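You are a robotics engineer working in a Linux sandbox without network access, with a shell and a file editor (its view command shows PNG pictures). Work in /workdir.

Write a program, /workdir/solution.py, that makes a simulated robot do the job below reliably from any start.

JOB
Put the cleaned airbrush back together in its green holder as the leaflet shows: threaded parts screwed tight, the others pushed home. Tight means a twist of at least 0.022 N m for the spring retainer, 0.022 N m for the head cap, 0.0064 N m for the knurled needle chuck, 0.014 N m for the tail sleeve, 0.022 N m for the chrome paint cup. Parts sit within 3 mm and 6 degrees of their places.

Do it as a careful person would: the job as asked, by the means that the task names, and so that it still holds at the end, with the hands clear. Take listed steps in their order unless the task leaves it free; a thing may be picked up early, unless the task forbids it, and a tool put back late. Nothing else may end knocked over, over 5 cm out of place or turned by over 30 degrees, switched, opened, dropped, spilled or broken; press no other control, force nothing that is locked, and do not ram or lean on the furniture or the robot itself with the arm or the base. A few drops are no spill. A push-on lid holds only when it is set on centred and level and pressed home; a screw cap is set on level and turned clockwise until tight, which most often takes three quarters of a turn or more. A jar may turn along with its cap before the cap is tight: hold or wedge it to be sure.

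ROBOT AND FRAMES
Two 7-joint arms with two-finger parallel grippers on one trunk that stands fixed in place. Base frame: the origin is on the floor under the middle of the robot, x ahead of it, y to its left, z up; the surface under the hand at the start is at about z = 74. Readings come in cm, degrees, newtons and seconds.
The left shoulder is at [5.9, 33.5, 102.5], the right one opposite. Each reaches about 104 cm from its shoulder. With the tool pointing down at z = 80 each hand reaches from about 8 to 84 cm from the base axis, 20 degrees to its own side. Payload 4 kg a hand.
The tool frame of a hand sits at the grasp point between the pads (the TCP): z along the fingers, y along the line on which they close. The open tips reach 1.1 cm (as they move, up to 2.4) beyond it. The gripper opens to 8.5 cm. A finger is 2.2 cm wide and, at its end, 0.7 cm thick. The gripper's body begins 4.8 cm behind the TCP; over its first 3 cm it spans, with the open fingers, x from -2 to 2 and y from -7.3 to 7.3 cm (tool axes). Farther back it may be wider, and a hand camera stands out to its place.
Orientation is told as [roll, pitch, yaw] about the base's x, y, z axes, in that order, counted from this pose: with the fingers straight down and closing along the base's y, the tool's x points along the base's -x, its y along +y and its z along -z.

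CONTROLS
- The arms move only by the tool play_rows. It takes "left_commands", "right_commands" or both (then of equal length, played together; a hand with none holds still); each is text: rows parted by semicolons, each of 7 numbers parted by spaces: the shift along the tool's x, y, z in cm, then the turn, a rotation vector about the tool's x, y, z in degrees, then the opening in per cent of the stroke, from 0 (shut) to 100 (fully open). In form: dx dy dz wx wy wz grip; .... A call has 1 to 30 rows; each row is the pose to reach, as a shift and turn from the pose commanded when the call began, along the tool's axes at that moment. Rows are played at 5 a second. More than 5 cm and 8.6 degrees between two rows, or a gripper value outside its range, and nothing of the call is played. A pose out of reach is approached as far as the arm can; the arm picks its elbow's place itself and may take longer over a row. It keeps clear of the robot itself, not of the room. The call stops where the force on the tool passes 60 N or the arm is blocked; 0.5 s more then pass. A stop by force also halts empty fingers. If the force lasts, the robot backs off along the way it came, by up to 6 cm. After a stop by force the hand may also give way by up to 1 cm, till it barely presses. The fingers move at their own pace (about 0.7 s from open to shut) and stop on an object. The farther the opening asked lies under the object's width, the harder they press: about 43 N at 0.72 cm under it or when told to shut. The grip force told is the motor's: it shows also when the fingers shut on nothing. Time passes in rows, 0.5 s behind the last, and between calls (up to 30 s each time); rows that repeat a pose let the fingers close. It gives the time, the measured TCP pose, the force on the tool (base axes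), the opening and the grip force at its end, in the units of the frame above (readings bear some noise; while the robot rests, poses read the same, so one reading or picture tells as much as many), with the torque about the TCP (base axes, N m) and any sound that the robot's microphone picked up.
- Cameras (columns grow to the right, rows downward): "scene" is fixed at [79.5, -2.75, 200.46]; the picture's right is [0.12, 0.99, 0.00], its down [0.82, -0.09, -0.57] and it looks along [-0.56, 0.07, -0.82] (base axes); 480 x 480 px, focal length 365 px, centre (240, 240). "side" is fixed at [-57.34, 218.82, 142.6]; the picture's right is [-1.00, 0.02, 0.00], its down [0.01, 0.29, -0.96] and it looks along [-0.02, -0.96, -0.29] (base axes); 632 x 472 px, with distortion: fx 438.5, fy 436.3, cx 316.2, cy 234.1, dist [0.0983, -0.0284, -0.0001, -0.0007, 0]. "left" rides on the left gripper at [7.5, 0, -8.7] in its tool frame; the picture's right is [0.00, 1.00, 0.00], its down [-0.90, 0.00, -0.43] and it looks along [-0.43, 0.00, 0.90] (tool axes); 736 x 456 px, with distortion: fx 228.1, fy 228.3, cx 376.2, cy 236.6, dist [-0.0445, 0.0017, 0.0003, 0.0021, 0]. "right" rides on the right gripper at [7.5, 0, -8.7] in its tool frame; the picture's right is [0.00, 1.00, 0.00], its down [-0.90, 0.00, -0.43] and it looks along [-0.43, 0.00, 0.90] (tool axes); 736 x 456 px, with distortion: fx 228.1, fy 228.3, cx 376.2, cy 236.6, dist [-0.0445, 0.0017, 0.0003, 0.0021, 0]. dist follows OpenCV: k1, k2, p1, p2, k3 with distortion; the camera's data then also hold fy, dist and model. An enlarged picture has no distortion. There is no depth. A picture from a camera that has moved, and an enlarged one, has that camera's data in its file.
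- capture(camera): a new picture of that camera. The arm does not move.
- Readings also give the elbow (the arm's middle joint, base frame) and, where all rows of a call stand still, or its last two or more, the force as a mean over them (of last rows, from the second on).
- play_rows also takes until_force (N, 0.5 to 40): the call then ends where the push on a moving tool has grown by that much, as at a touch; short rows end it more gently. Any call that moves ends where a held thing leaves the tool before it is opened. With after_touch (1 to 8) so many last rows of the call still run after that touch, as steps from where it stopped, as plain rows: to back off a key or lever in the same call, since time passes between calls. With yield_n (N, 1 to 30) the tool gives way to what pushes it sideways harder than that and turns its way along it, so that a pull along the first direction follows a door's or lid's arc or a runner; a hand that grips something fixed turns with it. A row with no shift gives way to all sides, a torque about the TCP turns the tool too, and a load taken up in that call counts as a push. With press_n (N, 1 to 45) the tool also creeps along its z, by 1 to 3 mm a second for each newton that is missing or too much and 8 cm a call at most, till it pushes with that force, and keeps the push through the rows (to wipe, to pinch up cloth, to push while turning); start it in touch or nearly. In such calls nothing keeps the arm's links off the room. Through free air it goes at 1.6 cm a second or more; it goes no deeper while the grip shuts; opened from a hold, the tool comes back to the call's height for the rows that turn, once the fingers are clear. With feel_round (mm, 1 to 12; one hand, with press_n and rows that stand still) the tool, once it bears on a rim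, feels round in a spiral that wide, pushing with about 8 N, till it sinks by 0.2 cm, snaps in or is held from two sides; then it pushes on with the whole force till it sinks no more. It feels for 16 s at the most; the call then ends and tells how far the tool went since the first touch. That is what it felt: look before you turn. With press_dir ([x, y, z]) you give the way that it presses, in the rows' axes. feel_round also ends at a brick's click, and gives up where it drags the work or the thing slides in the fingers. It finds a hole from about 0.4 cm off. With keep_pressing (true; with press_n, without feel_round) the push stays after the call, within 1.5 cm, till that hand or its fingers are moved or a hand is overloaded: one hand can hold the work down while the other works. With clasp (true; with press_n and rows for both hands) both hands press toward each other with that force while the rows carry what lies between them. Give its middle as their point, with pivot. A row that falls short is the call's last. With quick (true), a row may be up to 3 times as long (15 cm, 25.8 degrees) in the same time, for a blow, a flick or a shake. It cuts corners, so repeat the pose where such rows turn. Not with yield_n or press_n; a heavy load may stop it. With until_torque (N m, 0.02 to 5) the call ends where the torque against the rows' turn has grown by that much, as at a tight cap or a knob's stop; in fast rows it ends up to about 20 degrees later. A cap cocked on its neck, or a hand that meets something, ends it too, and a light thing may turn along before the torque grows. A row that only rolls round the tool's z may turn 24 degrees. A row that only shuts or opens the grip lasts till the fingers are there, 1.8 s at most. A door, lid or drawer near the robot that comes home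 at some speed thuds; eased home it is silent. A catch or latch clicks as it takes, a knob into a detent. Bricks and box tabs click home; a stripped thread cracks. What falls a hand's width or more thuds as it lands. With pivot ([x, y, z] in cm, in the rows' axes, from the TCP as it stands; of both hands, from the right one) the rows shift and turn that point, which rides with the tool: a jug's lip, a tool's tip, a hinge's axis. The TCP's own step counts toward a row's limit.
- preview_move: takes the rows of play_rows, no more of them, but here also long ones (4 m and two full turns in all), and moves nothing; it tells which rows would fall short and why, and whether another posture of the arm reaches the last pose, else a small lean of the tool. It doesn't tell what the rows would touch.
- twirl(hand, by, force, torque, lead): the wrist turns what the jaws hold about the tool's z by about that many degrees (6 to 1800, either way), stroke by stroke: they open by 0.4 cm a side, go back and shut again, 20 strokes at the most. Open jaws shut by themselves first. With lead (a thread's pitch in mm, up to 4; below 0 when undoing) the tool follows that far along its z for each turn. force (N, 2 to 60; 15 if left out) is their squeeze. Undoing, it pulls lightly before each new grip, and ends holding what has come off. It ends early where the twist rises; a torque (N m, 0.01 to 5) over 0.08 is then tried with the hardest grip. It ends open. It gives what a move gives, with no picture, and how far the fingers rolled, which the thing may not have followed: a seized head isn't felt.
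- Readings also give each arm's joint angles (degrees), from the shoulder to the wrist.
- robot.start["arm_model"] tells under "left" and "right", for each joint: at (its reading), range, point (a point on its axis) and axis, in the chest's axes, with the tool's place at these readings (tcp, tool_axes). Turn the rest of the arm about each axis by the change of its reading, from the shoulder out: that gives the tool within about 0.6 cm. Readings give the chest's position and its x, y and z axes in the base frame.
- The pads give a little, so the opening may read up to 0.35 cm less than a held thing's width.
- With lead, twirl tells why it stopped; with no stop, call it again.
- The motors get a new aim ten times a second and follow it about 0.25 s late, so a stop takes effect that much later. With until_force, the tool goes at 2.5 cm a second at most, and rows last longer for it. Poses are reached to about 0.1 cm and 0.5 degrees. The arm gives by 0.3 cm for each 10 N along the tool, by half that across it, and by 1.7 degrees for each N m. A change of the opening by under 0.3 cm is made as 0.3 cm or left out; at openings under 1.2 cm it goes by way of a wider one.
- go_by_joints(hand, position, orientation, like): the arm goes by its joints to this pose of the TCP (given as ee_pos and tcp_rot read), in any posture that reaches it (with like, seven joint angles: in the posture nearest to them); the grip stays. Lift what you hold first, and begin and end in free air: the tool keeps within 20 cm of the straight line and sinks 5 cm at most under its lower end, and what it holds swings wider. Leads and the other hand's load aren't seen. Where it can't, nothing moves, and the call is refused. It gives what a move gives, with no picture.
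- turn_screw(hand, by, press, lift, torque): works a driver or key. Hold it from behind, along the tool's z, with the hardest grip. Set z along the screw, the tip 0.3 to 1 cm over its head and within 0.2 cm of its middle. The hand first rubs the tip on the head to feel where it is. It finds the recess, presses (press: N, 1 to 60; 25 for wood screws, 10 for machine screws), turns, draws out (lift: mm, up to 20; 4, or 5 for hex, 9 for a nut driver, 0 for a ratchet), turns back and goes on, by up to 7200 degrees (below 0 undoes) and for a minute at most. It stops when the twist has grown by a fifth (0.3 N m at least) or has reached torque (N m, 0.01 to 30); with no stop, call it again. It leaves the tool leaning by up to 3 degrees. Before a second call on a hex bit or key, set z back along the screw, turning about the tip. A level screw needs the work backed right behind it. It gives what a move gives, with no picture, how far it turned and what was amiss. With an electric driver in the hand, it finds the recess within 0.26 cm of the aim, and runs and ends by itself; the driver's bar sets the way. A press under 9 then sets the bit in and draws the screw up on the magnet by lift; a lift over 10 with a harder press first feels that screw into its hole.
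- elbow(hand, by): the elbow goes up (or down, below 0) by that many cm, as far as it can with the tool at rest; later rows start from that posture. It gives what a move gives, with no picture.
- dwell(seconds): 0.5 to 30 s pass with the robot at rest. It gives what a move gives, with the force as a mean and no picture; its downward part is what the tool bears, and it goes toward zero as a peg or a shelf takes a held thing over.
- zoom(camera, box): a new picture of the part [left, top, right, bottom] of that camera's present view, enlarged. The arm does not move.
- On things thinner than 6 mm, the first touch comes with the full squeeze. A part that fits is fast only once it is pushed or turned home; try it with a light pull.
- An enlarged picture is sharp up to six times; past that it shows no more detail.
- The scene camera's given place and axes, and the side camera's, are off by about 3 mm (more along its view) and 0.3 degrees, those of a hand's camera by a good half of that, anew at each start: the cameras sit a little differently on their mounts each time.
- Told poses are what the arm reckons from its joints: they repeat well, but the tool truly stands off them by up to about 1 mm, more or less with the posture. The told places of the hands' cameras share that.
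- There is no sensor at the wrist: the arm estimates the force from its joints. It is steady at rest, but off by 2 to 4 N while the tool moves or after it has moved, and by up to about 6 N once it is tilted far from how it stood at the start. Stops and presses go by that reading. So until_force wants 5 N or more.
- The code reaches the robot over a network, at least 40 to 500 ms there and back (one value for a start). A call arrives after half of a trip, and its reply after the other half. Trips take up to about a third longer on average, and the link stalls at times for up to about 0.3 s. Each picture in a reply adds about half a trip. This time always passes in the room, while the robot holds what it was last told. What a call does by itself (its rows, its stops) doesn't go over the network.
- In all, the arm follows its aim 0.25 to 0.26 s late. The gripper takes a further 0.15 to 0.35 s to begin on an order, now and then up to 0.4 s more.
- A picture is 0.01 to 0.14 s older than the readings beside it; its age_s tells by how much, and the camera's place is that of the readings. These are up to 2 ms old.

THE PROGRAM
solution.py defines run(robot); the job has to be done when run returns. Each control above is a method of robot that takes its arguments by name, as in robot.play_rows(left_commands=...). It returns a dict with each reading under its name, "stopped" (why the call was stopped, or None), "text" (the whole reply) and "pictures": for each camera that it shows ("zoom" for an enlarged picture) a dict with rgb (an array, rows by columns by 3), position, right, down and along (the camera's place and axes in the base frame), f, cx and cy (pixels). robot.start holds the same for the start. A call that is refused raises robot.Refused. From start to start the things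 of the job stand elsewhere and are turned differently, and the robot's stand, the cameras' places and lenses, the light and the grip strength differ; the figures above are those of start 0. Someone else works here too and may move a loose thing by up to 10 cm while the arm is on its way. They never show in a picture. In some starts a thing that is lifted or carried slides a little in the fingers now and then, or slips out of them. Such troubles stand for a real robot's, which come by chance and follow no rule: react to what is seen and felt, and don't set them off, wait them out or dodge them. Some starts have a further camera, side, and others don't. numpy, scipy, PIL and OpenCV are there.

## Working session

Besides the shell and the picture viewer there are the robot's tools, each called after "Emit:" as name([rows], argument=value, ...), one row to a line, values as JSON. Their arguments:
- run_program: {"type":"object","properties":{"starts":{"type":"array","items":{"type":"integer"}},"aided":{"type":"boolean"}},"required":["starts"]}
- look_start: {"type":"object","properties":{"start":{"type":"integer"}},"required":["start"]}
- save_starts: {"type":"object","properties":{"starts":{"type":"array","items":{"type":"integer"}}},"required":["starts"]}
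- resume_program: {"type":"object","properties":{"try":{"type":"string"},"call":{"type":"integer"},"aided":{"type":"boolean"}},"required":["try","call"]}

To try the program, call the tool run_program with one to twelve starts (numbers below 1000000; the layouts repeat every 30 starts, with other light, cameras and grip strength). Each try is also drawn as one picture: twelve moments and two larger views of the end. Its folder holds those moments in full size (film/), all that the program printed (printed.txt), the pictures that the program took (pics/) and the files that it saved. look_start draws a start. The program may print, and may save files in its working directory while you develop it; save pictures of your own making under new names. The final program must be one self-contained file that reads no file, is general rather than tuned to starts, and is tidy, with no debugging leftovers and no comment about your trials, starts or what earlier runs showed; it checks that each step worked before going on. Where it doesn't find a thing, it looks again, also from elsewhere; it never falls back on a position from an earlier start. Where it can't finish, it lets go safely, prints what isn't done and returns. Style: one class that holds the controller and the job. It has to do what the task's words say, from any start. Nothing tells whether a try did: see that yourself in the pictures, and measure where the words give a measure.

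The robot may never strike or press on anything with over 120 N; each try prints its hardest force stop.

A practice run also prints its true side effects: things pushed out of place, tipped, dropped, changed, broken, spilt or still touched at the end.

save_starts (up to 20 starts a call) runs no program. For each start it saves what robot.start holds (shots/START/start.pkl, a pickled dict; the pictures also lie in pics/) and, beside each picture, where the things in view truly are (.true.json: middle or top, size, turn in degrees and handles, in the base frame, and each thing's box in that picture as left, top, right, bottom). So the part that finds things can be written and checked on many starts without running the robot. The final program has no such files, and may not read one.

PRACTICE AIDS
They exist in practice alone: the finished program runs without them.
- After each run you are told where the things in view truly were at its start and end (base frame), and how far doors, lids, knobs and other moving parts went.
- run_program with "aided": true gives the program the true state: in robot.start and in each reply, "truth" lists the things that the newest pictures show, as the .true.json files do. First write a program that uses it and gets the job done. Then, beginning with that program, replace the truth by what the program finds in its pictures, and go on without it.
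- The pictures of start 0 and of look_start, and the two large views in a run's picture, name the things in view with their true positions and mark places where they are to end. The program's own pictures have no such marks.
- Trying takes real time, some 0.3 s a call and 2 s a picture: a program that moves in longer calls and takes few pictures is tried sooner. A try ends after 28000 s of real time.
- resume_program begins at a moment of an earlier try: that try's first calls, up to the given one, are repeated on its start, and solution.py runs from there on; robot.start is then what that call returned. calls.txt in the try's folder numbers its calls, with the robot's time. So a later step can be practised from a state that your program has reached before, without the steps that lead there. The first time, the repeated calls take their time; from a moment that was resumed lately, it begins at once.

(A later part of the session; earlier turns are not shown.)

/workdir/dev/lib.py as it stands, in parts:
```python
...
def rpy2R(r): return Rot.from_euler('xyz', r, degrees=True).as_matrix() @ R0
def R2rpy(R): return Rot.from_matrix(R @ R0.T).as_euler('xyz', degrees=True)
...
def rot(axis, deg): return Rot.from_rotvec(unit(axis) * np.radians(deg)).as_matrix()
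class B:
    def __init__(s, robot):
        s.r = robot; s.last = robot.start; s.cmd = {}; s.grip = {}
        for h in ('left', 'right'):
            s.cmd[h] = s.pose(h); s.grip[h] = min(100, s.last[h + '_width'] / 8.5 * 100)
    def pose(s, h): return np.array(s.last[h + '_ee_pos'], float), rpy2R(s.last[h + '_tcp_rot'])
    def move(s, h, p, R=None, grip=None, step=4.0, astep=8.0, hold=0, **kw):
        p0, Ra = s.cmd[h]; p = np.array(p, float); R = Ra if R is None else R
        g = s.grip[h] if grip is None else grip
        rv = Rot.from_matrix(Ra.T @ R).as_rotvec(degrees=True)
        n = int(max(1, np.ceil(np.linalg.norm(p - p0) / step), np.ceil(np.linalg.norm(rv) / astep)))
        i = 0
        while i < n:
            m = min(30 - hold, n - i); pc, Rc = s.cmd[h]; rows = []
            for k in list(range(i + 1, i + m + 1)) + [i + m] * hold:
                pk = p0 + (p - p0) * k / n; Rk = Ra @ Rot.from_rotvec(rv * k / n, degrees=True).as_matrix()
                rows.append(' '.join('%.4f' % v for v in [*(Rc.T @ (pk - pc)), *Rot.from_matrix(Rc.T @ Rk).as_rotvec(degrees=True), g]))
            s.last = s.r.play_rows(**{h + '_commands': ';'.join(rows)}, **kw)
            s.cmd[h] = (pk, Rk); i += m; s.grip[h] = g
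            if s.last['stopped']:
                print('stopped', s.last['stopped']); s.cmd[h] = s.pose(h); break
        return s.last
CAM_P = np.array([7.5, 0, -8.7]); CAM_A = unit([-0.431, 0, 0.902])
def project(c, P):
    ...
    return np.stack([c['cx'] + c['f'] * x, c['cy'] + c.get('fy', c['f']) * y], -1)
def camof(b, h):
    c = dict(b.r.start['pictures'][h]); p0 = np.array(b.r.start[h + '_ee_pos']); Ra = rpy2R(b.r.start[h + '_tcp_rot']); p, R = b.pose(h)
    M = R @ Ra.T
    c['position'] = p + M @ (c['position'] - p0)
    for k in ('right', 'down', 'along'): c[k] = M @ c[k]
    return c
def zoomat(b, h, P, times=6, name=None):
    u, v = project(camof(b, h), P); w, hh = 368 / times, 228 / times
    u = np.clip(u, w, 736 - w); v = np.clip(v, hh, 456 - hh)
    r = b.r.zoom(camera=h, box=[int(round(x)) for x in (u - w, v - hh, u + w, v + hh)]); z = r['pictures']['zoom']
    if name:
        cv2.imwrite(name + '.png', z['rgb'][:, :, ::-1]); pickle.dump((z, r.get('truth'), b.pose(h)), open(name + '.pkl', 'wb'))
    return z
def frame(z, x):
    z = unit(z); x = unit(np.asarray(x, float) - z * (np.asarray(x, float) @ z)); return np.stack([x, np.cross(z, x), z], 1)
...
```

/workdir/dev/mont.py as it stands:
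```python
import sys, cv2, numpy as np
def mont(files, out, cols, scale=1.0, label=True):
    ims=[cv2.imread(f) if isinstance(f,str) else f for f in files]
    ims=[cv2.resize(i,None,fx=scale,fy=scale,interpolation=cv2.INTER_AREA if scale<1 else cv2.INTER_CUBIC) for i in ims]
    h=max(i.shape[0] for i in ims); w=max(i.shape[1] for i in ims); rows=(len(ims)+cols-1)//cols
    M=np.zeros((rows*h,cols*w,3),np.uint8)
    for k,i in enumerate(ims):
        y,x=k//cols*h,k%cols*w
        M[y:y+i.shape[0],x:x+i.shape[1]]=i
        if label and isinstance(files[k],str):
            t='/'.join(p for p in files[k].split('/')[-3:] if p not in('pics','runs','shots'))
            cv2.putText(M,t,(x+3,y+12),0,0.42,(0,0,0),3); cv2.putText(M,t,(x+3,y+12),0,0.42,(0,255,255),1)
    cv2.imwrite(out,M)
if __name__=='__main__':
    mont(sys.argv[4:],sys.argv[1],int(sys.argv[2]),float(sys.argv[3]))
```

Emit:
run_program(starts=[7], aided=true)

```text
start 7: the program ran to its end; ended at 68 s after 51 calls; force stops 0; side effects: none; picture: runs/005_start7/film.png
truly, at the start (base frame, cm): airbrush holder middle [43.0, -11.5, 78.5], turned -90.0 degrees; bare airbrush barrel middle [32.7, -11.8, 75.5], turned 0.0 degrees; return spring middle [46.5, -23.0, 77.0], turned -90.0 degrees; trigger button middle [32.5, -23.0, 77.1], turned -90.0 degrees; needle tube middle [39.5, -23.0, 77.1], turned -90.0 degrees; spring retainer middle [32.5, -30.0, 76.9], turned -90.0 degrees; brass nozzle middle [36.0, 0.0, 77.3], turned -90.0 degrees; head cap middle [44.0, 0.0, 77.2], turned -90.0 degrees; long needle middle [39.5, -36.9, 80.8], turned -90.0 degrees; knurled needle chuck middle [39.5, -30.0, 77.1], turned -90.0 degrees; tail sleeve middle [46.5, -30.0, 77.7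], turned -90.0 degrees; chrome paint cup middle [41.3, 6.8, 76.0], turned 75.0 degrees; paint cup lid middle [53.5, -14.4, 75.8], turned -143.0 degrees; airbrush board middle [42.0, -11.5, 76.7], turned -90.0 degrees; airbrush leaflet middle [70.2, -2.8, 87.3], turned -98.0 degrees; orange t-shirt middle [67.3, -65.2, 77.6], its own corners (two of the hem, then the upper outer ends) [[67.8, -73.1, 74.5], [66.9, -65.9, 74.5], [77.1, -60.2, 74.5], [59.6, -70.7, 74.5]], the middle of its top edge [69.6, -56.8, 74.9], 21% lying open
truly, at the end (base frame, cm): airbrush holder middle [43.0, -11.5, 78.5], turned -90.0 degrees; bare airbrush barrel middle [32.7, -11.8, 75.5], turned 0.0 degrees; return spring middle [46.5, -23.0, 77.0], turned -90.0 degrees; trigger button middle [32.5, -23.0, 77.1], turned -90.0 degrees; needle tube middle [39.5, -23.0, 77.1], turned -90.0 degrees; spring retainer middle [32.5, -30.0, 76.9], turned -90.0 degrees; brass nozzle middle [36.0, 0.0, 77.3], turned -90.0 degrees; head cap middle [44.0, 0.0, 77.2], turned -90.0 degrees; long needle middle [39.5, -36.9, 80.8], turned -90.0 degrees; knurled needle chuck middle [39.5, -30.0, 77.1], turned -90.0 degrees; tail sleeve middle [46.5, -30.0, 77.7], turned -90.0 degrees; chrome paint cup middle [41.3, 6.8, 76.0], turned 75.0 degrees; paint cup lid middle [53.5, -14.4, 75.8], turned -143.0 degrees; airbrush board middle [42.0, -11.5, 76.7], turned -90.0 degrees; airbrush leaflet middle [70.2, -2.8, 87.3], turned -98.0 degrees
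<class 'list'> [{'name': 'airbrush holder', 'centre': [43.0, -11.5, 78.5], 'size': [11.0, 7.6, 7.3], 'yaw': -90.0, 'tilt': 0, 'foot_top_z': [74.9, 82.2]}, {'name': 'bare airbrush barrel', 'centre': [32.7, -11.8, 75.5], 'size': [4.1, 1.3, 7.0], 'yaw': 0.0, 'tilt': 89, 'foot_top_z': [74.7, 76.3]}, {'name': 'return s
t: 9.3
left_ee_pos: [40.02, 35.0, 110.02]
left_tcp_rot: [0.0, 0.0, 0.0]
left_wrist_force: [0.0, -1.6, 1.6]
left_ft_torque: [0.38, 0.12, -0.21]
left_width: 8.53
left_finger_force: 0.0
left_joint angles: [-53.6, 8.9, -58.0, 91.2, 7.6, 84.0, 175.1]
left_elbow: [8.88, 38.3, 144.1]
right_ee_pos: [45.02, -30.03, 100.0]
right_tcp_rot: [-0.1, 0.0, 0.1]
right_wrist_force: [-0.2, 1.0, -0.5]
right_ft_torque: [-0.26, -0.18, 0.13]
right_width: 8.53
right_finger_force: 0.2
right_joint angles: [59.3, 35.0, 88.5, 100.7, -35.5, 80.3, -144.2]
right_elbow: [19.61, -12.38, 136.6]
chest position: [0.01, 0.02, 102.48]
chest axes: [[1.0, 0.0, 0.0], [0.0, 1.0, 0.0], [0.0, 0.0, 1.0]]
```

```bash
cd /workdir; d=runs/005_start7; python3 dev/mont.py v/a.png 3 0.7 $d/z_*.png
```

```text
(no output)
```

View /workdir/v/a.png

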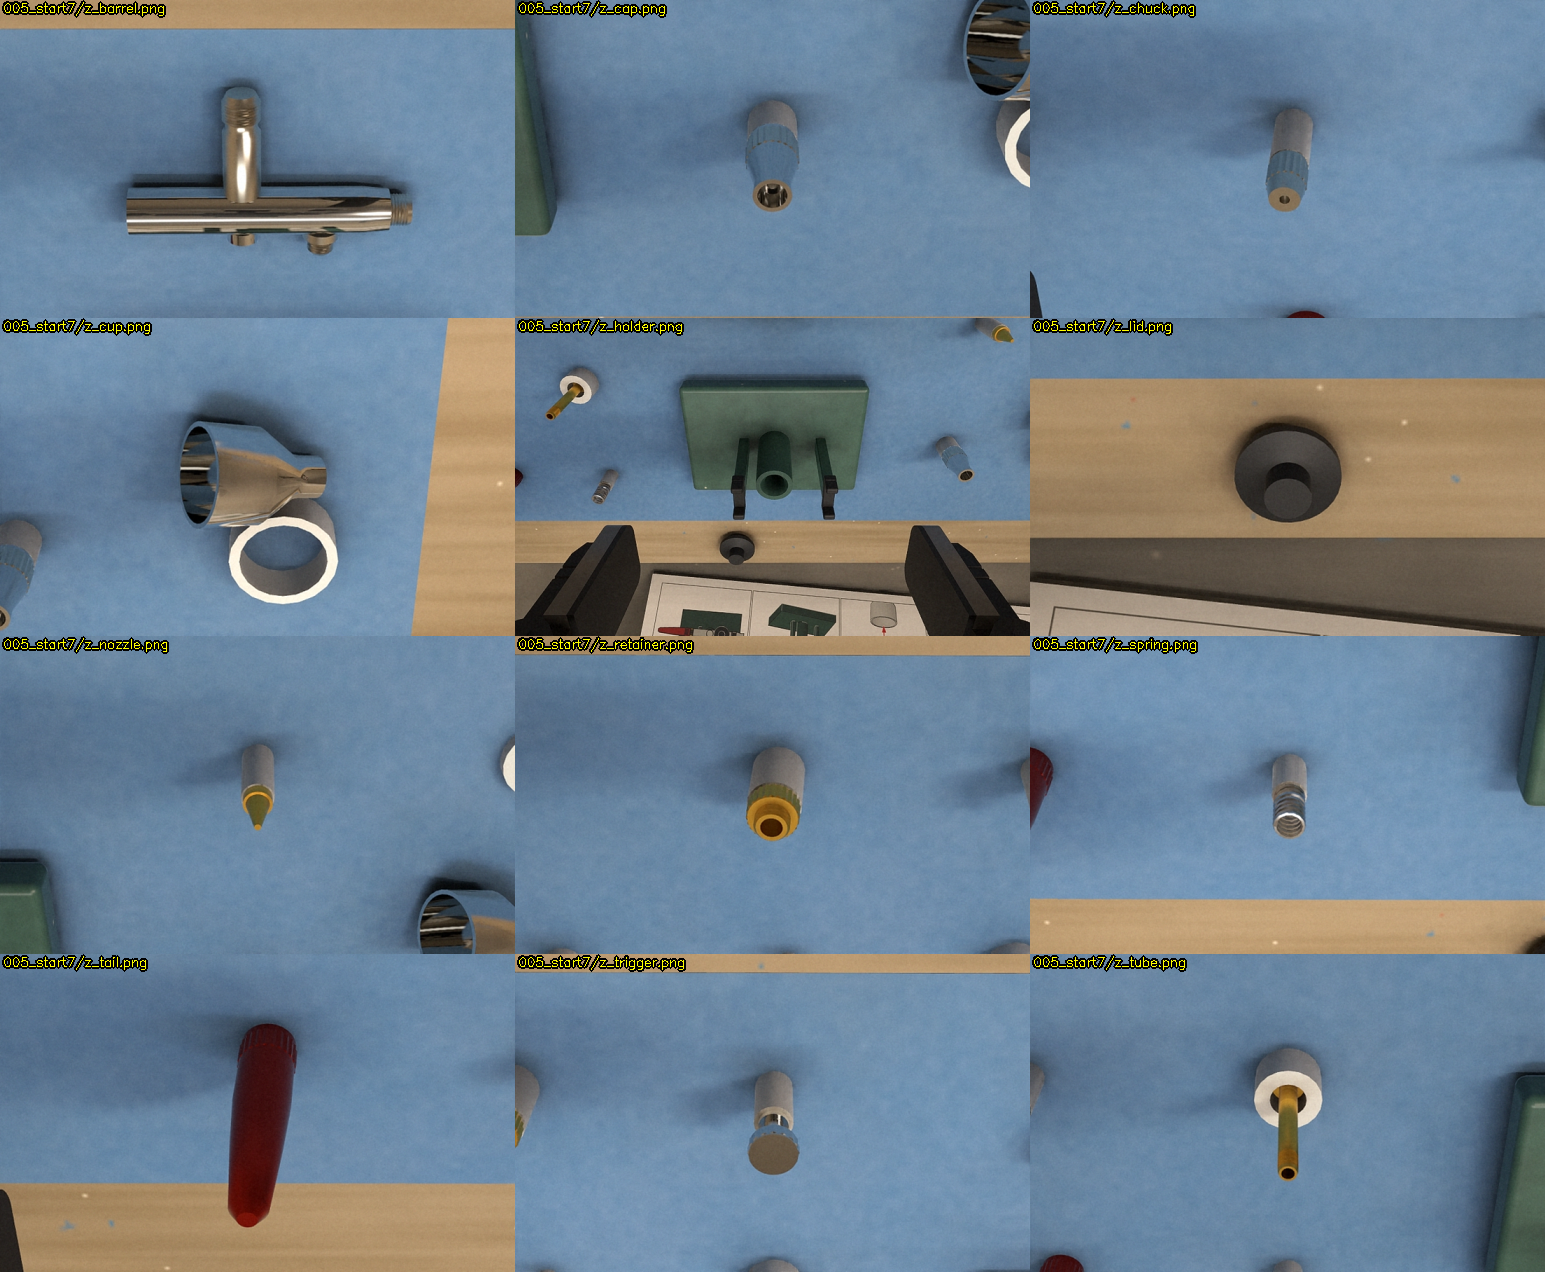

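```bash
cd /workdir; cat > dev/e1.py <<'EOF'
def run(robot):
    b = B(robot)
    b.move('left', [40, 35, 110]); 
    b.move('right', [45,-25,100], rpy2R([0,0,0]))
    # straight above the holder and the barrel
    for n, P, D, t in (('hold_top', [43,-11.5,82], 16, 3), ('bar_top', [33,-11.8,75.5], 16, 4.5)):
        R = rpy2R([0, 25.5, 0]); p = np.array(P) - (R @ CAM_A) * D - R @ CAM_P
        b.move('right', p + [0,0,5], R); b.move('right', p, hold=3); zoomat(b, 'right', P, t, n); b.move('right', p + [0,0,5])
    b.move('right', [40,-15,100], rpy2R([0,0,0]))
    for k in range(6):
        p = np.array([40,-15,100]) + np.array([0.02,0.03,-0.02]) * (k + 1)
        b.move('right', p); print(p, b.last['right_ee_pos'], b.last['right_tcp_rot'], b.last['right_wrist_force'], b.last['t'])
    robot.dwell(seconds=1); b.last = robot.dwell(seconds=1); print(b.last['text'])
    # from the robot's side, nearly level
    R = rpy2R([0, -55, 0]); b.move('right', [36,-13,95], R); b.move('right', [36,-13,81], hold=3); print(b.last['text'])
    zoomat(b, 'right', [43,-11.5,79], 2.5, 'hold_side')
    b.move('right', [36,-13,95])
    # left hand level, from the left
    R = frame([0,-1,-0.3],[0,0,1])
    b.move('left', [43, 20, 100], R); b.move('left', [41, 14, 84], R, hold=3);  print(b.last['text'])
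    zoomat(b, 'left', [43,-11.5,79], 5, 'hold_front'); zoomat(b, 'left', [44,0,77], 6, 'cap_side'); zoomat(b, 'left', [36,0,77], 6, 'noz_side')
    robot.capture(camera='scene'); robot.zoom(camera='scene', box=[140,300,340,460])
EOF
cat dev/lib.py dev/e1.py > solution.py
```

```text
(no output)
```

Emit:
run_program(starts=[7], aided=true)

```text
start 7: the program ran to its end; ended at 41 s after 30 calls; force stops 0; side effects: none; picture: runs/006_start7/film.png
truly, at the start (base frame, cm): airbrush holder middle [43.0, -11.5, 78.5], turned -90.0 degrees; bare airbrush barrel middle [32.7, -11.8, 75.5], turned 0.0 degrees; return spring middle [46.5, -23.0, 77.0], turned -90.0 degrees; trigger button middle [32.5, -23.0, 77.1], turned -90.0 degrees; needle tube middle [39.5, -23.0, 77.1], turned -90.0 degrees; spring retainer middle [32.5, -30.0, 76.9], turned -90.0 degrees; brass nozzle middle [36.0, 0.0, 77.3], turned -90.0 degrees; head cap middle [44.0, 0.0, 77.2], turned -90.0 degrees; long needle middle [39.5, -36.9, 80.8], turned -90.0 degrees; knurled needle chuck middle [39.5, -30.0, 77.1], turned -90.0 degrees; tail sleeve middle [46.5, -30.0, 77.7], turned -90.0 degrees; chrome paint cup middle [41.3, 6.8, 76.0], turned 75.0 degrees; paint cup lid middle [53.5, -14.4, 75.8], turned -143.0 degrees; airbrush board middle [42.0, -11.5, 76.7], turned -90.0 degrees; airbrush leaflet middle [70.2, -2.8, 87.3], turned -98.0 degrees; orange t-shirt middle [67.3, -65.2, 77.6], its own corners (two of the hem, then the upper outer ends) [[67.8, -73.1, 74.5], [66.9, -65.9, 74.5], [77.1, -60.2, 74.5], [59.6, -70.7, 74.5]], the middle of its top edge [69.6, -56.8, 74.9], 21% lying open
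truly, at the end (base frame, cm): airbrush holder middle [43.0, -11.5, 78.5], turned -90.0 degrees; bare airbrush barrel middle [32.7, -11.8, 75.5], turned 0.0 degrees; return spring middle [46.5, -23.0, 77.0], turned -90.0 degrees; trigger button middle [32.5, -23.0, 77.1], turned -90.0 degrees; needle tube middle [39.5, -23.0, 77.1], turned -90.0 degrees; spring retainer middle [32.5, -30.0, 76.9], turned -90.0 degrees; brass nozzle middle [36.0, 0.0, 77.3], turned -90.0 degrees; head cap middle [44.0, 0.0, 77.2], turned -90.0 degrees; long needle middle [39.5, -36.9, 80.8], turned -90.0 degrees; knurled needle chuck middle [39.5, -30.0, 77.1], turned -90.0 degrees; tail sleeve middle [46.5, -30.0, 77.7], turned -90.0 degrees; chrome paint cup middle [41.3, 6.8, 76.0], turned 75.0 degrees; paint cup lid middle [53.5, -14.4, 75.8], turned -143.0 degrees; airbrush board middle [42.0, -11.5, 76.7], turned -90.0 degrees; airbrush leaflet middle [70.2, -2.8, 87.3], turned -98.0 degrees
4.86, 99.88] [0.1, -0.1, -0.2] [-1.7, 1.2, 0.4] 23.6
t: 27.1
left_ee_pos: [40.02, 34.99, 110.01]
left_tcp_rot: [0.0, 0.0, 0.0]
left_wrist_force: [0.9, 0.2, -0.2]
left_mean force: [0.86, 0.3, -0.23]
left_ft_torque: [0.07, 0.28, 0.02]
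left_width: 8.53
left_finger_force: 0.0
left_joint angles: [-53.6, 8.9, -58.0, 91.2, 7.6, 84.0, 175.1]
left_elbow: [8.89, 38.29, 144.11]
right_ee_pos: [40.06, -14.86, 99.88]
right_tcp_rot: [0.1, -0.1, -0.2]
right_wrist_force: [-1.8, 1.4, 0.5]
right_mean force: [-1.75, 1.32, 0.51]
right_ft_torque: [-0.42, -0.38, -0.09]
right_width: 8.53
right_finger_force: 0.0
right_joint angles: [84.1, 37.8, 93.2, 102.0, -38.2, 82.4, -164.4]
right_elbow: [9.88, -6.99, 135.4]
chest position: [0.01, 0.02, 102.48]
chest axes: [[1.0, 0.0, 0.0], [0.0, 1.0, 0.0], [0.0, 0.0, 1.0]]
t: 30.7
left_ee_pos: [40.02, 34.99, 110.02]
left_tcp_rot: [0.0, 0.0, 0.0]
left_wrist_force: [0.7, -0.8, 1.7]
left_ft_torque: [0.2, 0.18, -0.06]
left_width: 8.53
left_finger_force: 0.0
left_joint angles: [-53.6, 8.9, -58.0, 91.2, 7.6, 84.0, 175.1]
left_elbow: [8.89, 38.29, 144.11]
right_ee_pos: [36.46, -13.22, 95.5]
right_tcp_rot: [0.0, -48.2, 0.0]
right_wrist_force: [0.0, 1.1, -0.3]
right_ft_torque: [-0.29, -0.09, -0.3]
right_width: 8.53
right_finger_force: 0.1
right_joint angles: [133.5, 43.6, 102.6, 145.2, -73.6, 12.2, -154.1]
right_elbow: [-13.3, -10.71, 132.52]
right hand out of reach, approached as far as the arm can: row 1 (row 1: joint 4 at its end (1 is at the shoulder); short by 3.4 cm and 0.0 degrees)
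right joints allow a turn about the tool's z of: [20.0, -360.0]
chest position: [0.01, 0.02, 102.48]
chest axes: [[1.0, 0.0, 0.0], [0.0, 1.0, 0.0], [0.0, 0.0, 1.0]]
t: 38.7
left_ee_pos: [40.97, 14.0, 84.01]
left_tcp_rot: [0.3, 73.2, 90.5]
left_wrist_force: [1.5, 4.3, 1.9]
left_mean force: [1.51, 4.48, 1.36]
left_ft_torque: [0.25, 0.19, -0.46]
left_width: 8.53
left_finger_force: 0.0
left_joint angles: [-46.7, 70.6, -42.0, 119.3, -47.3, 38.9, 156.0]
left_elbow: [32.6, 62.29, 116.9]
right_ee_pos: [38.16, -13.24, 109.4]
right_tcp_rot: [-0.2, -48.2, 0.1]
right_wrist_force: [-2.4, -0.2, -0.6]
right_mean force: [-2.3, -0.4, -0.65]
right_ft_torque: [-0.33, -0.69, -0.19]
right_width: 8.53
right_finger_force: 0.0
right_joint angles: [134.4, 51.0, 133.7, 126.5, -44.5, 45.9, -166.2]
right_elbow: [-15.89, -8.3, 128.6]
left joints allow a turn about the tool's z of: [130.0, -360.0]
chest position: [0.01, 0.02, 102.48]
chest axes: [[1.0, 0.0, 0.0], [0.0, 1.0, 0.0], [0.0, 0.0, 1.0]]
```

```bash
cd /workdir; d=runs/006_start7; head -6 $d/printed.txt; python3 dev/mont.py v/a.png 2 1 $d/hold_top.png $d/bar_top.png $d/hold_front.png $d/cap_side.png $d/noz_side.png $d/pics/030_zoom.png
```

```text
[ 40.02 -14.97  99.98] [39.98, -15.04, 100.01] [0.1, -0.1, -0.2] [-1.9, 2.1, -0.8] 18.6
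[ 40.04 -14.94  99.96] [39.96, -14.92, 99.99] [0.1, -0.1, -0.2] [-2.3, 1.9, -1.0] 19.6
[ 40.06 -14.91  99.94] [40.07, -14.94, 99.97] [0.1, -0.1, -0.2] [-2.2, 0.4, -1.4] 20.6
[ 40.08 -14.88  99.92] [40.07, -14.94, 99.96] [0.1, -0.1, -0.2] [-2.4, 0.2, -1.6] 21.6
[ 40.1  -14.85  99.9 ] [40.06, -14.86, 99.88] [0.1, -0.1, -0.2] [-1.8, 1.4, 0.5] 22.6
[ 40.12 -14.82  99.88] [40.06, -14.86, 99.88] [0.1, -0.1, -0.2] [-1.7, 1.2, 0.4] 23.6[ WARN:0@0.044] global loadsave.cpp:275 findDecoder imread_('runs/006_start7/pics/030_zoom.png'): can't open/read file: check file path/integrity
Traceback (most recent call last):
  File "/workdir/dev/mont.py", line 15, in <module>
    mont(sys.argv[4:],sys.argv[1],int(sys.argv[2]),float(sys.argv[3]))
    ~~~~^^^^^^^^^^^^^^^^^^^^^^^^^^^^^^^^^^^^^^^^^^^^^^^^^^^^^^^^^^^^^^
  File "/workdir/dev/mont.py", line 4, in mont
    ims=[cv2.resize(i,None,fx=scale,fy=scale,interpolation=cv2.INTER_AREA if scale<1 else cv2.INTER_CUBIC) for i in ims]
         ~~~~~~~~~~^^^^^^^^^^^^^^^^^^^^^^^^^^^^^^^^^^^^^^^^^^^^^^^^^^^^^^^^^^^^^^^^^^^^^^^^^^^^^^^^^^^^^^^
cv2.error: OpenCV(4.12.0) /io/opencv/modules/imgproc/src/resize.cpp:4208: error: (-215:Assertion failed) !ssize.empty() in function 'resize'
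```

View /workdir/v/a.png

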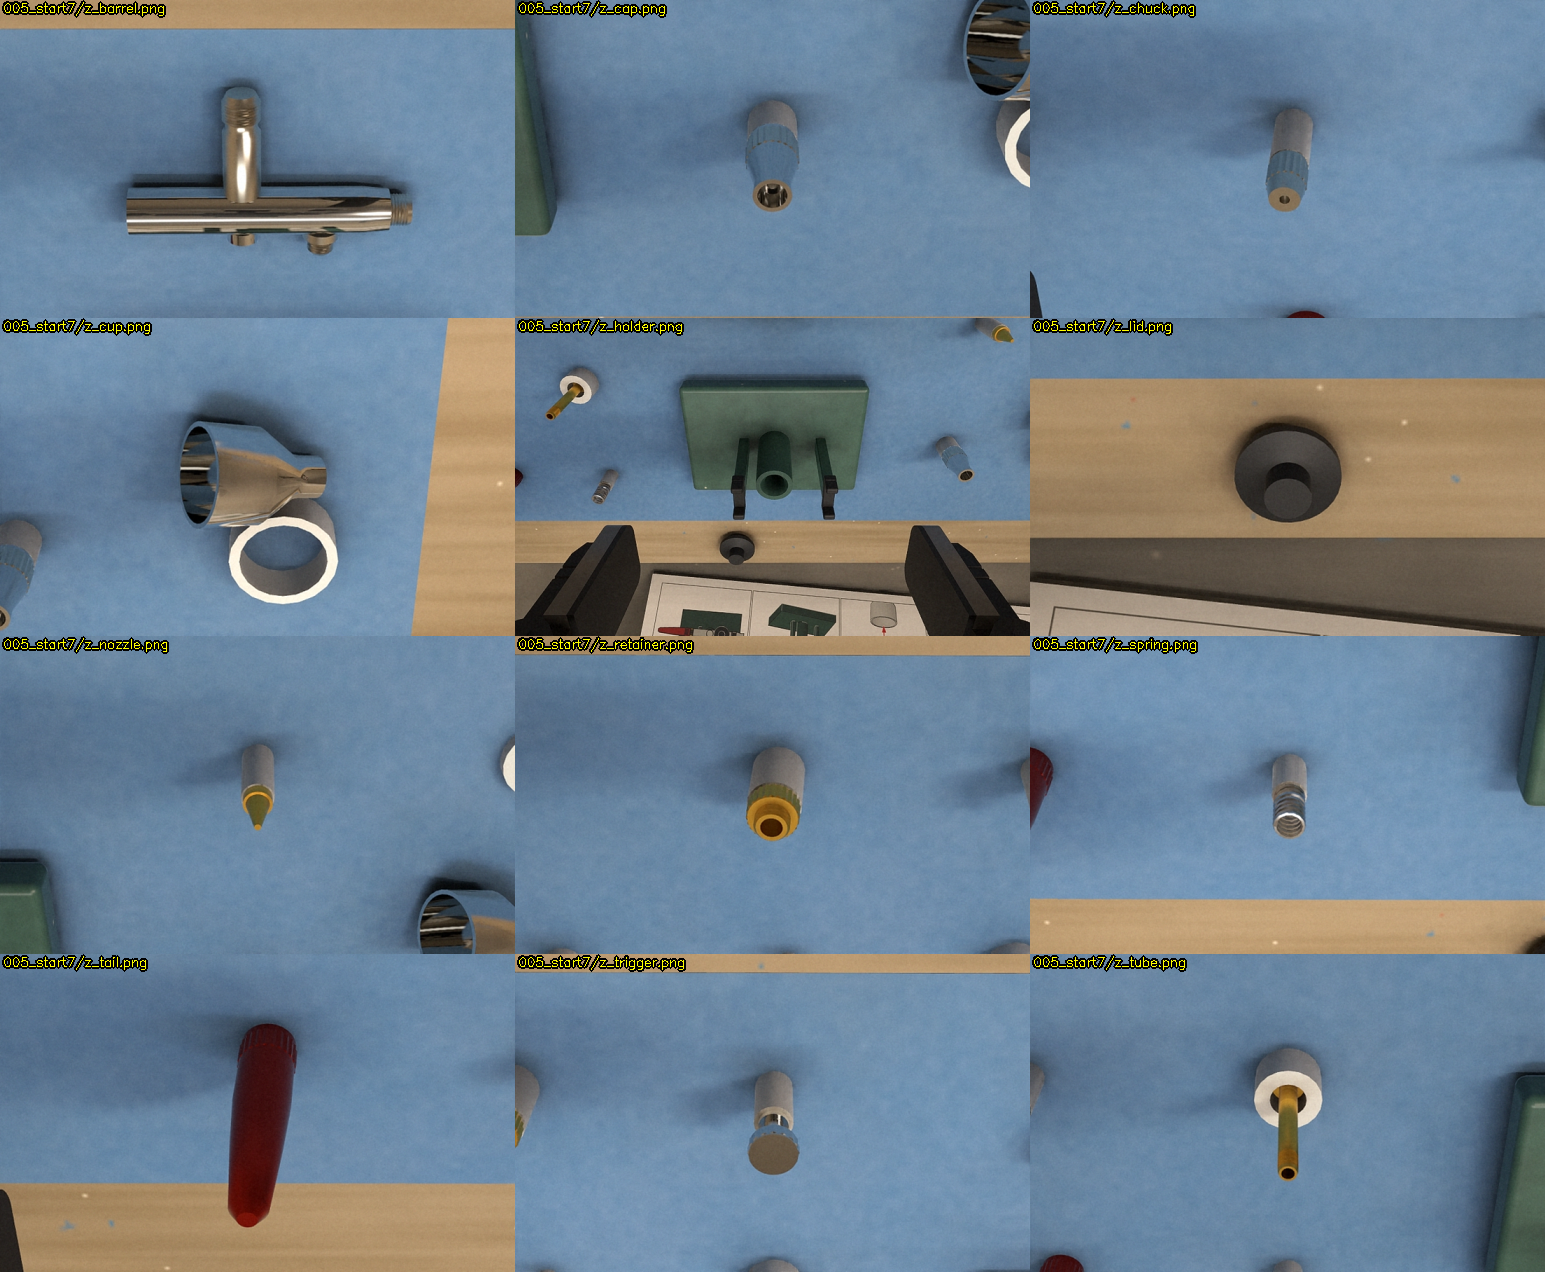

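```bash
cd /workdir; d=runs/006_start7; rm v/a.png; python3 dev/mont.py v/a.png 2 1 $d/hold_top.png $d/bar_top.png $d/hold_front.png $d/cap_side.png; python3 -c "
import pickle
for n in ['hold_top','bar_top','hold_front','cap_side']:
    z=pickle.load(open('$d/'+n+'.pkl','rb'))[0]; print(n,{k:v for k,v in z.items() if k!='rgb'})"
```

```text
hold_top {'position': array([ 42.99, -11.52,  98.13]), 'right': array([0.0036, 1.    , 0.0027]), 'down': array([ 1.0e+00, -3.6e-03, -5.0e-04]), 'along': array([-5.0e-04,  2.7e-03, -1.0e+00]), 'f': 668.8, 'cx': 370.0, 'cy': 226.0, 'age_s': 0.041}
bar_top {'position': array([ 33.02, -11.83,  91.59]), 'right': array([0.0034, 1.    , 0.0034]), 'down': array([ 1.    , -0.0034,  0.    ]), 'along': array([ 0.    ,  0.0034, -1.    ]), 'f': 1015.4, 'cx': 369.8, 'cy': 227.6, 'age_s': 0.022}
hold_front {'position': array([40.99, 20.18, 93.71]), 'right': array([-1.    , -0.0017,  0.0015]), 'down': array([-0.0022,  0.6738, -0.739 ]), 'along': array([ 2.000e-04, -7.390e-01, -6.738e-01]), 'f': 1110.2, 'cx': 435.3, 'cy': 579.0, 'age_s': 0.034}
cap_side {'position': array([40.99, 20.19, 93.71]), 'right': array([-1.    , -0.0017,  0.0013]), 'down': array([-0.0021,  0.6738, -0.7389]), 'along': array([ 4.000e-04, -7.389e-01, -6.738e-01]), 'f': 1351.9, 'cx': 523.0, 'cy': 290.8, 'age_s': 0.049}
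```

View /workdir/v/a.png

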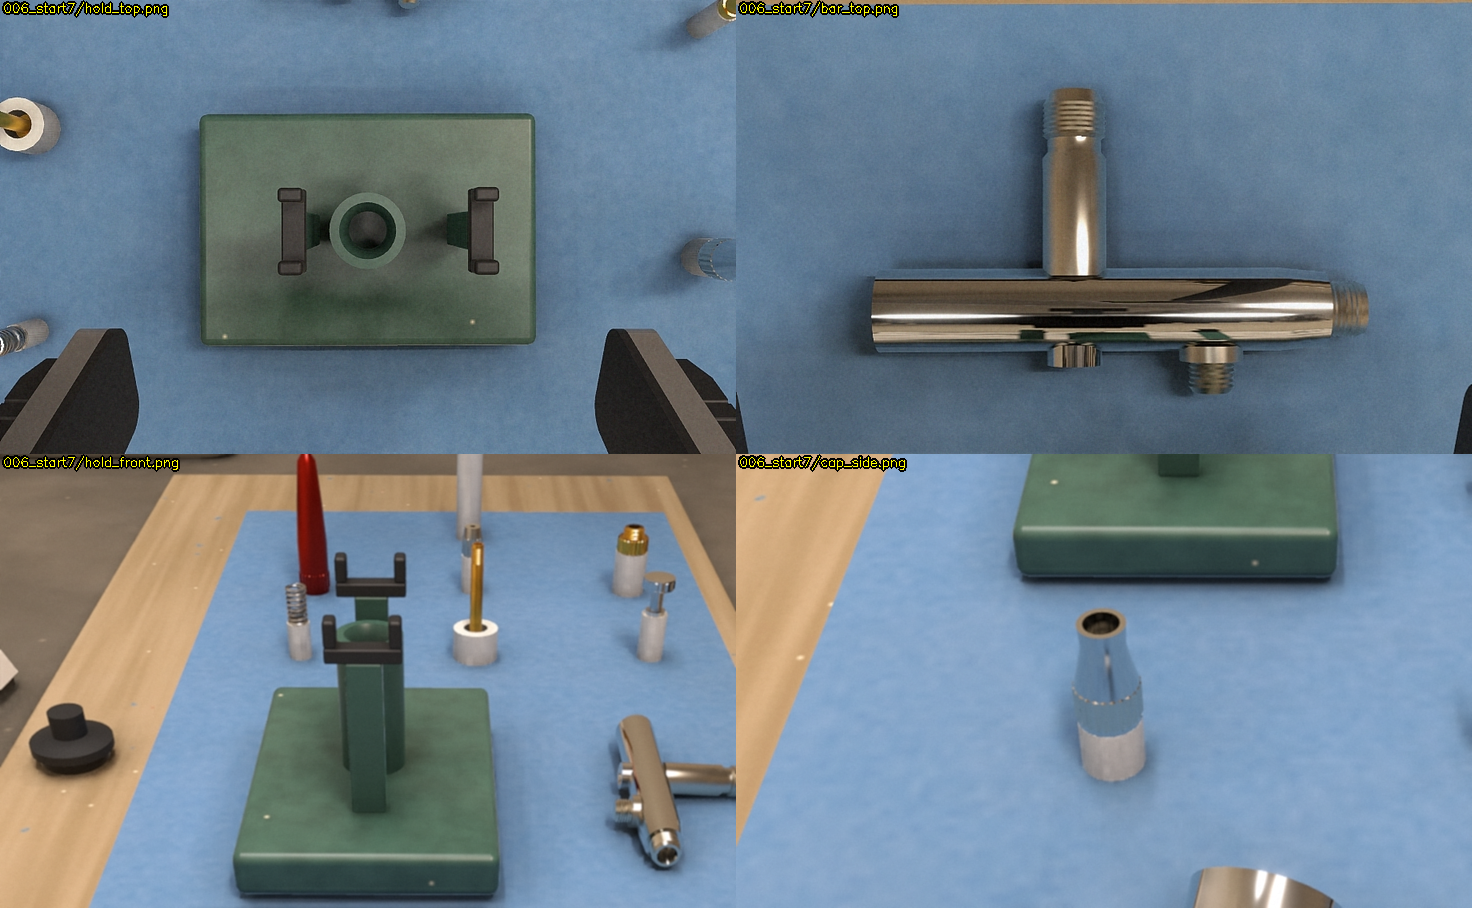

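```bash
cd /workdir; python3 - <<'EOF'
s=open('dev/lib.py').read()
s=s.replace("""            if s.last['stopped']:
                print('stopped', s.last['stopped']); s.cmd[h] = s.pose(h); break
        return s.last
""","""            ex = extra(s.last)
            if ex: print('   >>', ex)
            if s.last['stopped'] or 'out of reach' in s.last['text'] or kw.get('press_n') or kw.get('yield_n'):
                s.cmd[h] = s.pose(h); break
        return s.last
    def settle(s, h, p, R=None, tol=0.03, n=5):
        p = np.array(p, float); R = s.cmd[h][1] if R is None else R
        s.move(h, p, R, hold=1)
        for k in range(n):
            q, Q = s.pose(h); e = p - q
            if np.linalg.norm(e) < tol: break
            s.move(h, s.cmd[h][0] + e * 0.8, hold=1)
    def width(s, h, w, hold=0):
        s.move(h, s.cmd[h][0], grip=float(np.clip(w / 8.5 * 100, 0, 100)), hold=hold)
    def say(s, h, tag=''):
        L = s.last; print(tag, 't', L['t'], h, L[h + '_ee_pos'], L[h + '_tcp_rot'], 'F', L.get(h + '_mean force', L[h + '_wrist_force']), 'T', L[h + '_ft_torque'], 'w', L[h + '_width'], L[h + '_finger_force'], 'q', L[h + '_joint angles'])
    def joints(s, h, p, R, like=None):
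        kw = {} if like is None else {'like': list(like)}
        s.last = s.r.go_by_joints(hand=h, position=[float(v) for v in p], orientation=[float(v) for v in R2rpy(R)], **kw); s.cmd[h] = (np.array(p, float), R)
    def tr(s, *names):
        r = s.r.capture(camera='scene') if False else s.last
        for t in r.get('truth', []):
            if any(n in t['name'] for n in names): print('      true', t['name'], t['centre'], t['yaw'], t['tilt'], t['foot_top_z'])
""")
s=s.replace("class B:","""def extra(r):
    out = [l for l in r['text'].split('\\n') if l and not l.startswith(('t:', 'left_', 'right_', 'chest', 'left joints allow', 'right joints allow'))]
    return ' | '.join(out) + (' STOP ' + str(r['stopped']) if r['stopped'] else '')
def tipz(w): return 1.05 + np.sqrt(5.7 ** 2 - (w / 2 - 0.535) ** 2) - 4.33
class B:""")
s=s.replace("""def camof(b, h):
    c = dict(b.r.start['pictures'][h]); p0 = np.array(b.r.start[h + '_ee_pos']); Ra = rpy2R(b.r.start[h + '_tcp_rot']); p, R = b.pose(h)
    M = R @ Ra.T
    c['position'] = p + M @ (c['position'] - p0)
    for k in ('right', 'down', 'along'): c[k] = M @ c[k]
    return c""","""def camof(b, h):
    p, R = b.pose(h)
    c = dict(b.r.start['pictures'].get(h, dict(f=228.1, fy=228.3, cx=376.2, cy=236.6, dist=[-0.0445, 0.0017, 0.0003, 0.0021, 0])))
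    c.update(position=p + R @ CAM_P, along=R @ CAM_A, right=R[:, 1], down=R @ np.cross(CAM_A, [0, 1, 0]))
    return c""")
s=s.replace("z = r['pictures']['zoom']\n","z = r['pictures']['zoom']; b.last = {**b.last, 'truth': r.get('truth', [])}\n")
open('dev/lib.py','w').write(s)
EOF
cat > dev/e1.py <<'EOF'
def run(robot):
    b = B(robot); L, Rh = 'left', 'right'
    b.move(Rh, [45, -45, 105])
    # weigh the holder
    b.move(L, [43, -11.0, 92], rpy2R([0,0,0])); b.width(L, 7.0); b.settle(L, [43, -11.0, 82.0]); b.last = robot.dwell(seconds=1); b.say(L, 'before')
    b.width(L, 4.0); b.say(L, 'gripped')
    b.move(L, [43, -11.0, 84], step=0.5); b.last = robot.dwell(seconds=1); b.say(L, 'up')
    b.move(L, [43, -11.0, 83], step=0.5); b.last = robot.dwell(seconds=1); b.say(L, 'down1')
    b.move(L, [43, -11.0, 82], step=0.3); b.last = robot.dwell(seconds=1); b.say(L, 'down'); b.width(L, 7.0)
    b.move(L, [43, -11.0, 90]); zoomat(b, L, [43,-11.5,80], 3); b.tr('holder')
    # barrel
    R = rpy2R([0, 10, 0]); ax = np.array([34.17, -11.8, 75.55]); off = np.array([0.0, 0, 1.2])
    p = ax - R @ off
    b.move(L, p + [0,0,12], R, grip=100); b.move(L, p + [0,0,2]); b.settle(L, p); b.say(L, 'at barrel')
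    b.width(L, 6.3); b.say(L, 'gripped')
    q, Q = b.pose(L); off = Q.T @ (ax - q)
    b.move(L, p + [0,0,3], step=1); b.move(L, p + [0,0,14]); zoomat(b, L, b.cmd[L][0], 2.5, 'bar_held'); b.tr('barrel')
    R2 = rpy2R([0, -80, 0]); tgt = np.array([43, -11.0, 81.9])
    b.move(L, tgt + [0,0,7] - R2 @ off, R2); b.say(L, 'turned')
    b.settle(L, tgt + [0,0,2.0] - R2 @ off); b.say(L, 'above'); zoomat(b, L, tgt, 2.5, 'bar_above'); b.tr('barrel', 'holder')
    for dz in (1.5, 1.0, 0.6, 0.4, 0.2, 0.0, -0.2, -0.4, -0.6):
        b.move(L, tgt + [0,0,dz] - R2 @ off, step=0.2, hold=2); b.say(L, 'dz %.1f' % dz)
        if b.last['left_wrist_force'][2] > 25: break
    zoomat(b, L, tgt, 2.5, 'bar_in'); b.tr('barrel', 'holder')
EOF
cat dev/lib.py dev/e1.py > solution.py
```

```text
(no output)
```

Emit:
run_program(starts=[7], aided=true)

```text
start 7: the program ran to its end; ended at 67 s after 48 calls; force stops 0; side effects: ab board is still touched; ab body is still touched; picture: runs/007_start7/film.png
truly, at the start (base frame, cm): airbrush holder middle [43.0, -11.5, 78.5], turned -90.0 degrees; bare airbrush barrel middle [32.7, -11.8, 75.5], turned 0.0 degrees; return spring middle [46.5, -23.0, 77.0], turned -90.0 degrees; trigger button middle [32.5, -23.0, 77.1], turned -90.0 degrees; needle tube middle [39.5, -23.0, 77.1], turned -90.0 degrees; spring retainer middle [32.5, -30.0, 76.9], turned -90.0 degrees; brass nozzle middle [36.0, 0.0, 77.3], turned -90.0 degrees; head cap middle [44.0, 0.0, 77.2], turned -90.0 degrees; long needle middle [39.5, -36.9, 80.8], turned -90.0 degrees; knurled needle chuck middle [39.5, -30.0, 77.1], turned -90.0 degrees; tail sleeve middle [46.5, -30.0, 77.7], turned -90.0 degrees; chrome paint cup middle [41.3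, 6.8, 76.0], turned 75.0 degrees; paint cup lid middle [53.5, -14.4, 75.8], turned -143.0 degrees; airbrush board middle [42.0, -11.5, 76.7], turned -90.0 degrees; airbrush leaflet middle [70.2, -2.8, 87.3], turned -98.0 degrees; orange t-shirt middle [67.3, -65.2, 77.6], its own corners (two of the hem, then the upper outer ends) [[67.8, -73.1, 74.5], [66.9, -65.9, 74.5], [77.1, -60.2, 74.5], [59.6, -70.7, 74.5]], the middle of its top edge [69.6, -56.8, 74.9], 21% lying open
truly, at the end (base frame, cm): airbrush holder middle [43.0, -12.0, 78.5], turned -90.0 degrees; bare airbrush barrel middle [43.1, -11.5, 80.6], turned 8.0 degrees; return spring middle [46.5, -23.0, 77.0], turned -90.0 degrees; trigger button middle [32.5, -23.0, 77.1], turned -90.0 degrees; needle tube middle [39.5, -23.0, 77.1], turned -90.0 degrees; spring retainer middle [32.5, -30.0, 76.9], turned -90.0 degrees; head cap middle [44.0, 0.0, 77.2], turned -90.0 degrees; long needle middle [39.5, -36.9, 80.8], turned -90.0 degrees; knurled needle chuck middle [39.5, -30.0, 77.1], turned -90.0 degrees; tail sleeve middle [46.5, -30.0, 77.7], turned -90.0 degrees; chrome paint cup middle [41.3, 6.8, 76.1], turned 75.0 degrees; paint cup lid middle [53.5, -14.5, 75.8], turned -143.0 degrees; airbrush board middle [42.0, -11.5, 76.7], turned -90.0 degrees; airbrush leaflet middle [70.2, -2.8, 87.3], turned -98.0 degrees; orange t-shirt middle [67.3, -65.2, 77.6], its own corners (two of the hem, then the upper outer ends) [[67.8, -73.1, 74.5], [66.9, -65.9, 74.5], [77.1, -60.2, 74.5], [59.6, -70.7, 74.5]], the middle of its top edge [69.6, -56.8, 74.9], 21% lying open; shirt basket middle [68.2, -65.5, 77.5], turned 0.0 degrees
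6.4, 126.0]
      true airbrush holder [43.0, -11.5, 78.5] -90.0 0 [74.9, 82.2]
at barrel t 37.7 left [34.37, -11.85, 76.74] [0.1, 9.9, 0.0] F [0.3, -0.3, 1.1] T [0.4, 0.0, 0.11] w 8.53 0.0 q [47.8, 52.3, -9.4, 80.7, -0.7, 53.2, 126.5]
gripped t 39.1 left [34.38, -11.83, 76.74] [0.1, 9.9, 0.0] F [0.55, -0.28, 0.87] T [0.4, 0.05, 0.08] w 7.6 43.3 q [47.8, 52.3, -9.4, 80.8, -0.7, 53.2, 126.5]
      true bare airbrush barrel [32.8, -12.1, 89.5] -1.0 89 [88.7, 90.3]
turned t 46.8 left [41.79, -11.09, 89.14] [-1.2, -80.1, 1.3] F [2.2, 4.4, -2.5] T [0.1, -0.07, -0.73] w 7.6 43.6 q [88.6, 58.2, 8.2, 106.0, 90.8, 72.2, 15.9]
above t 51.8 left [41.83, -11.02, 84.1] [-1.0, -80.0, 1.1] F [3.2, 5.8, -0.2] T [0.19, 0.08, -0.97] w 7.6 43.4 q [88.4, 65.1, 7.9, 103.6, 91.3, 72.2, 11.3]
      true airbrush holder [43.0, -11.5, 78.5] -90.0 0 [74.9, 82.2]
      true bare airbrush barrel [43.1, -11.3, 82.4] -170.0 90 [80.4, 84.5]
dz 1.5 t 54.0 left [41.77, -10.96, 83.95] [-0.9, -80.1, 1.2] F [0.0, 9.1, 6.47] T [0.18, 0.25, -0.97] w 7.6 44.0 q [88.5, 65.4, 7.9, 103.5, 91.2, 72.4, 11.1]
dz 1.0 t 55.7 left [41.83, -10.89, 83.18] [0.2, -80.0, 0.2] F [0.48, 9.53, 0.83] T [0.27, 0.19, -0.82] w 7.6 43.4 q [88.3, 66.4, 7.8, 103.1, 91.2, 72.3, 10.7]
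dz 0.6 t 57.5 left [41.85, -10.88, 82.72] [0.0, -80.0, 0.4] F [1.25, 9.23, 0.21] T [0.14, 0.15, -0.91] w 7.6 44.1 q [88.3, 67.0, 7.8, 102.8, 91.2, 72.3, 10.3]
dz 0.4 t 58.8 left [41.85, -10.88, 82.57] [-0.1, -79.9, 0.5] F [1.93, 8.27, 0.36] T [0.2, 0.29, -0.78] w 7.6 43.7 q [88.3, 67.1, 7.8, 102.8, 91.3, 72.3, 10.2]
dz 0.2 t 60.4 left [41.86, -10.88, 82.48] [-0.1, -79.5, 0.4] F [1.13, 8.9, 3.47] T [0.28, 0.49, -1.03] w 7.6 43.6 q [88.1, 66.9, 7.6, 102.8, 91.4, 71.9, 10.4]
dz 0.0 t 62.1 left [41.89, -10.88, 82.39] [0.0, -79.0, 0.3] F [1.13, 8.67, 4.58] T [0.15, 0.47, -0.67] w 7.6 44.1 q [87.9, 66.7, 7.5, 103.0, 91.6, 71.5, 10.4]
dz -0.2 t 63.6 left [41.92, -10.95, 82.3] [-0.8, -78.6, 1.5] F [0.4, 8.86, 8.62] T [-0.22, -0.37, -1.06] w 7.6 43.5 q [87.7, 66.6, 7.3, 102.5, 91.0, 71.4, 11.0]
dz -0.4 t 65.2 left [41.94, -11.05, 82.3] [-2.0, -78.6, 2.7] F [2.12, 6.72, 9.9] T [0.07, 2.15, -0.17] w 7.6 43.7 q [87.7, 66.6, 7.2, 102.4, 91.0, 71.4, 10.8]
dz -0.6 t 66.6 left [41.91, -11.23, 82.27] [-1.7, -78.5, 2.4] F [2.65, 4.38, 12.78] T [0.18, 1.38, -0.71] w 7.6 43.8 q [87.7, 66.6, 7.2, 102.0, 90.9, 71.3, 11.2]
      true airbrush holder [43.0, -11.9, 78.5] -90.0 0 [74.9, 82.2]
      true bare airbrush barrel [43.1, -11.5, 80.6] 10.0 90 [78.6, 82.7]
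```

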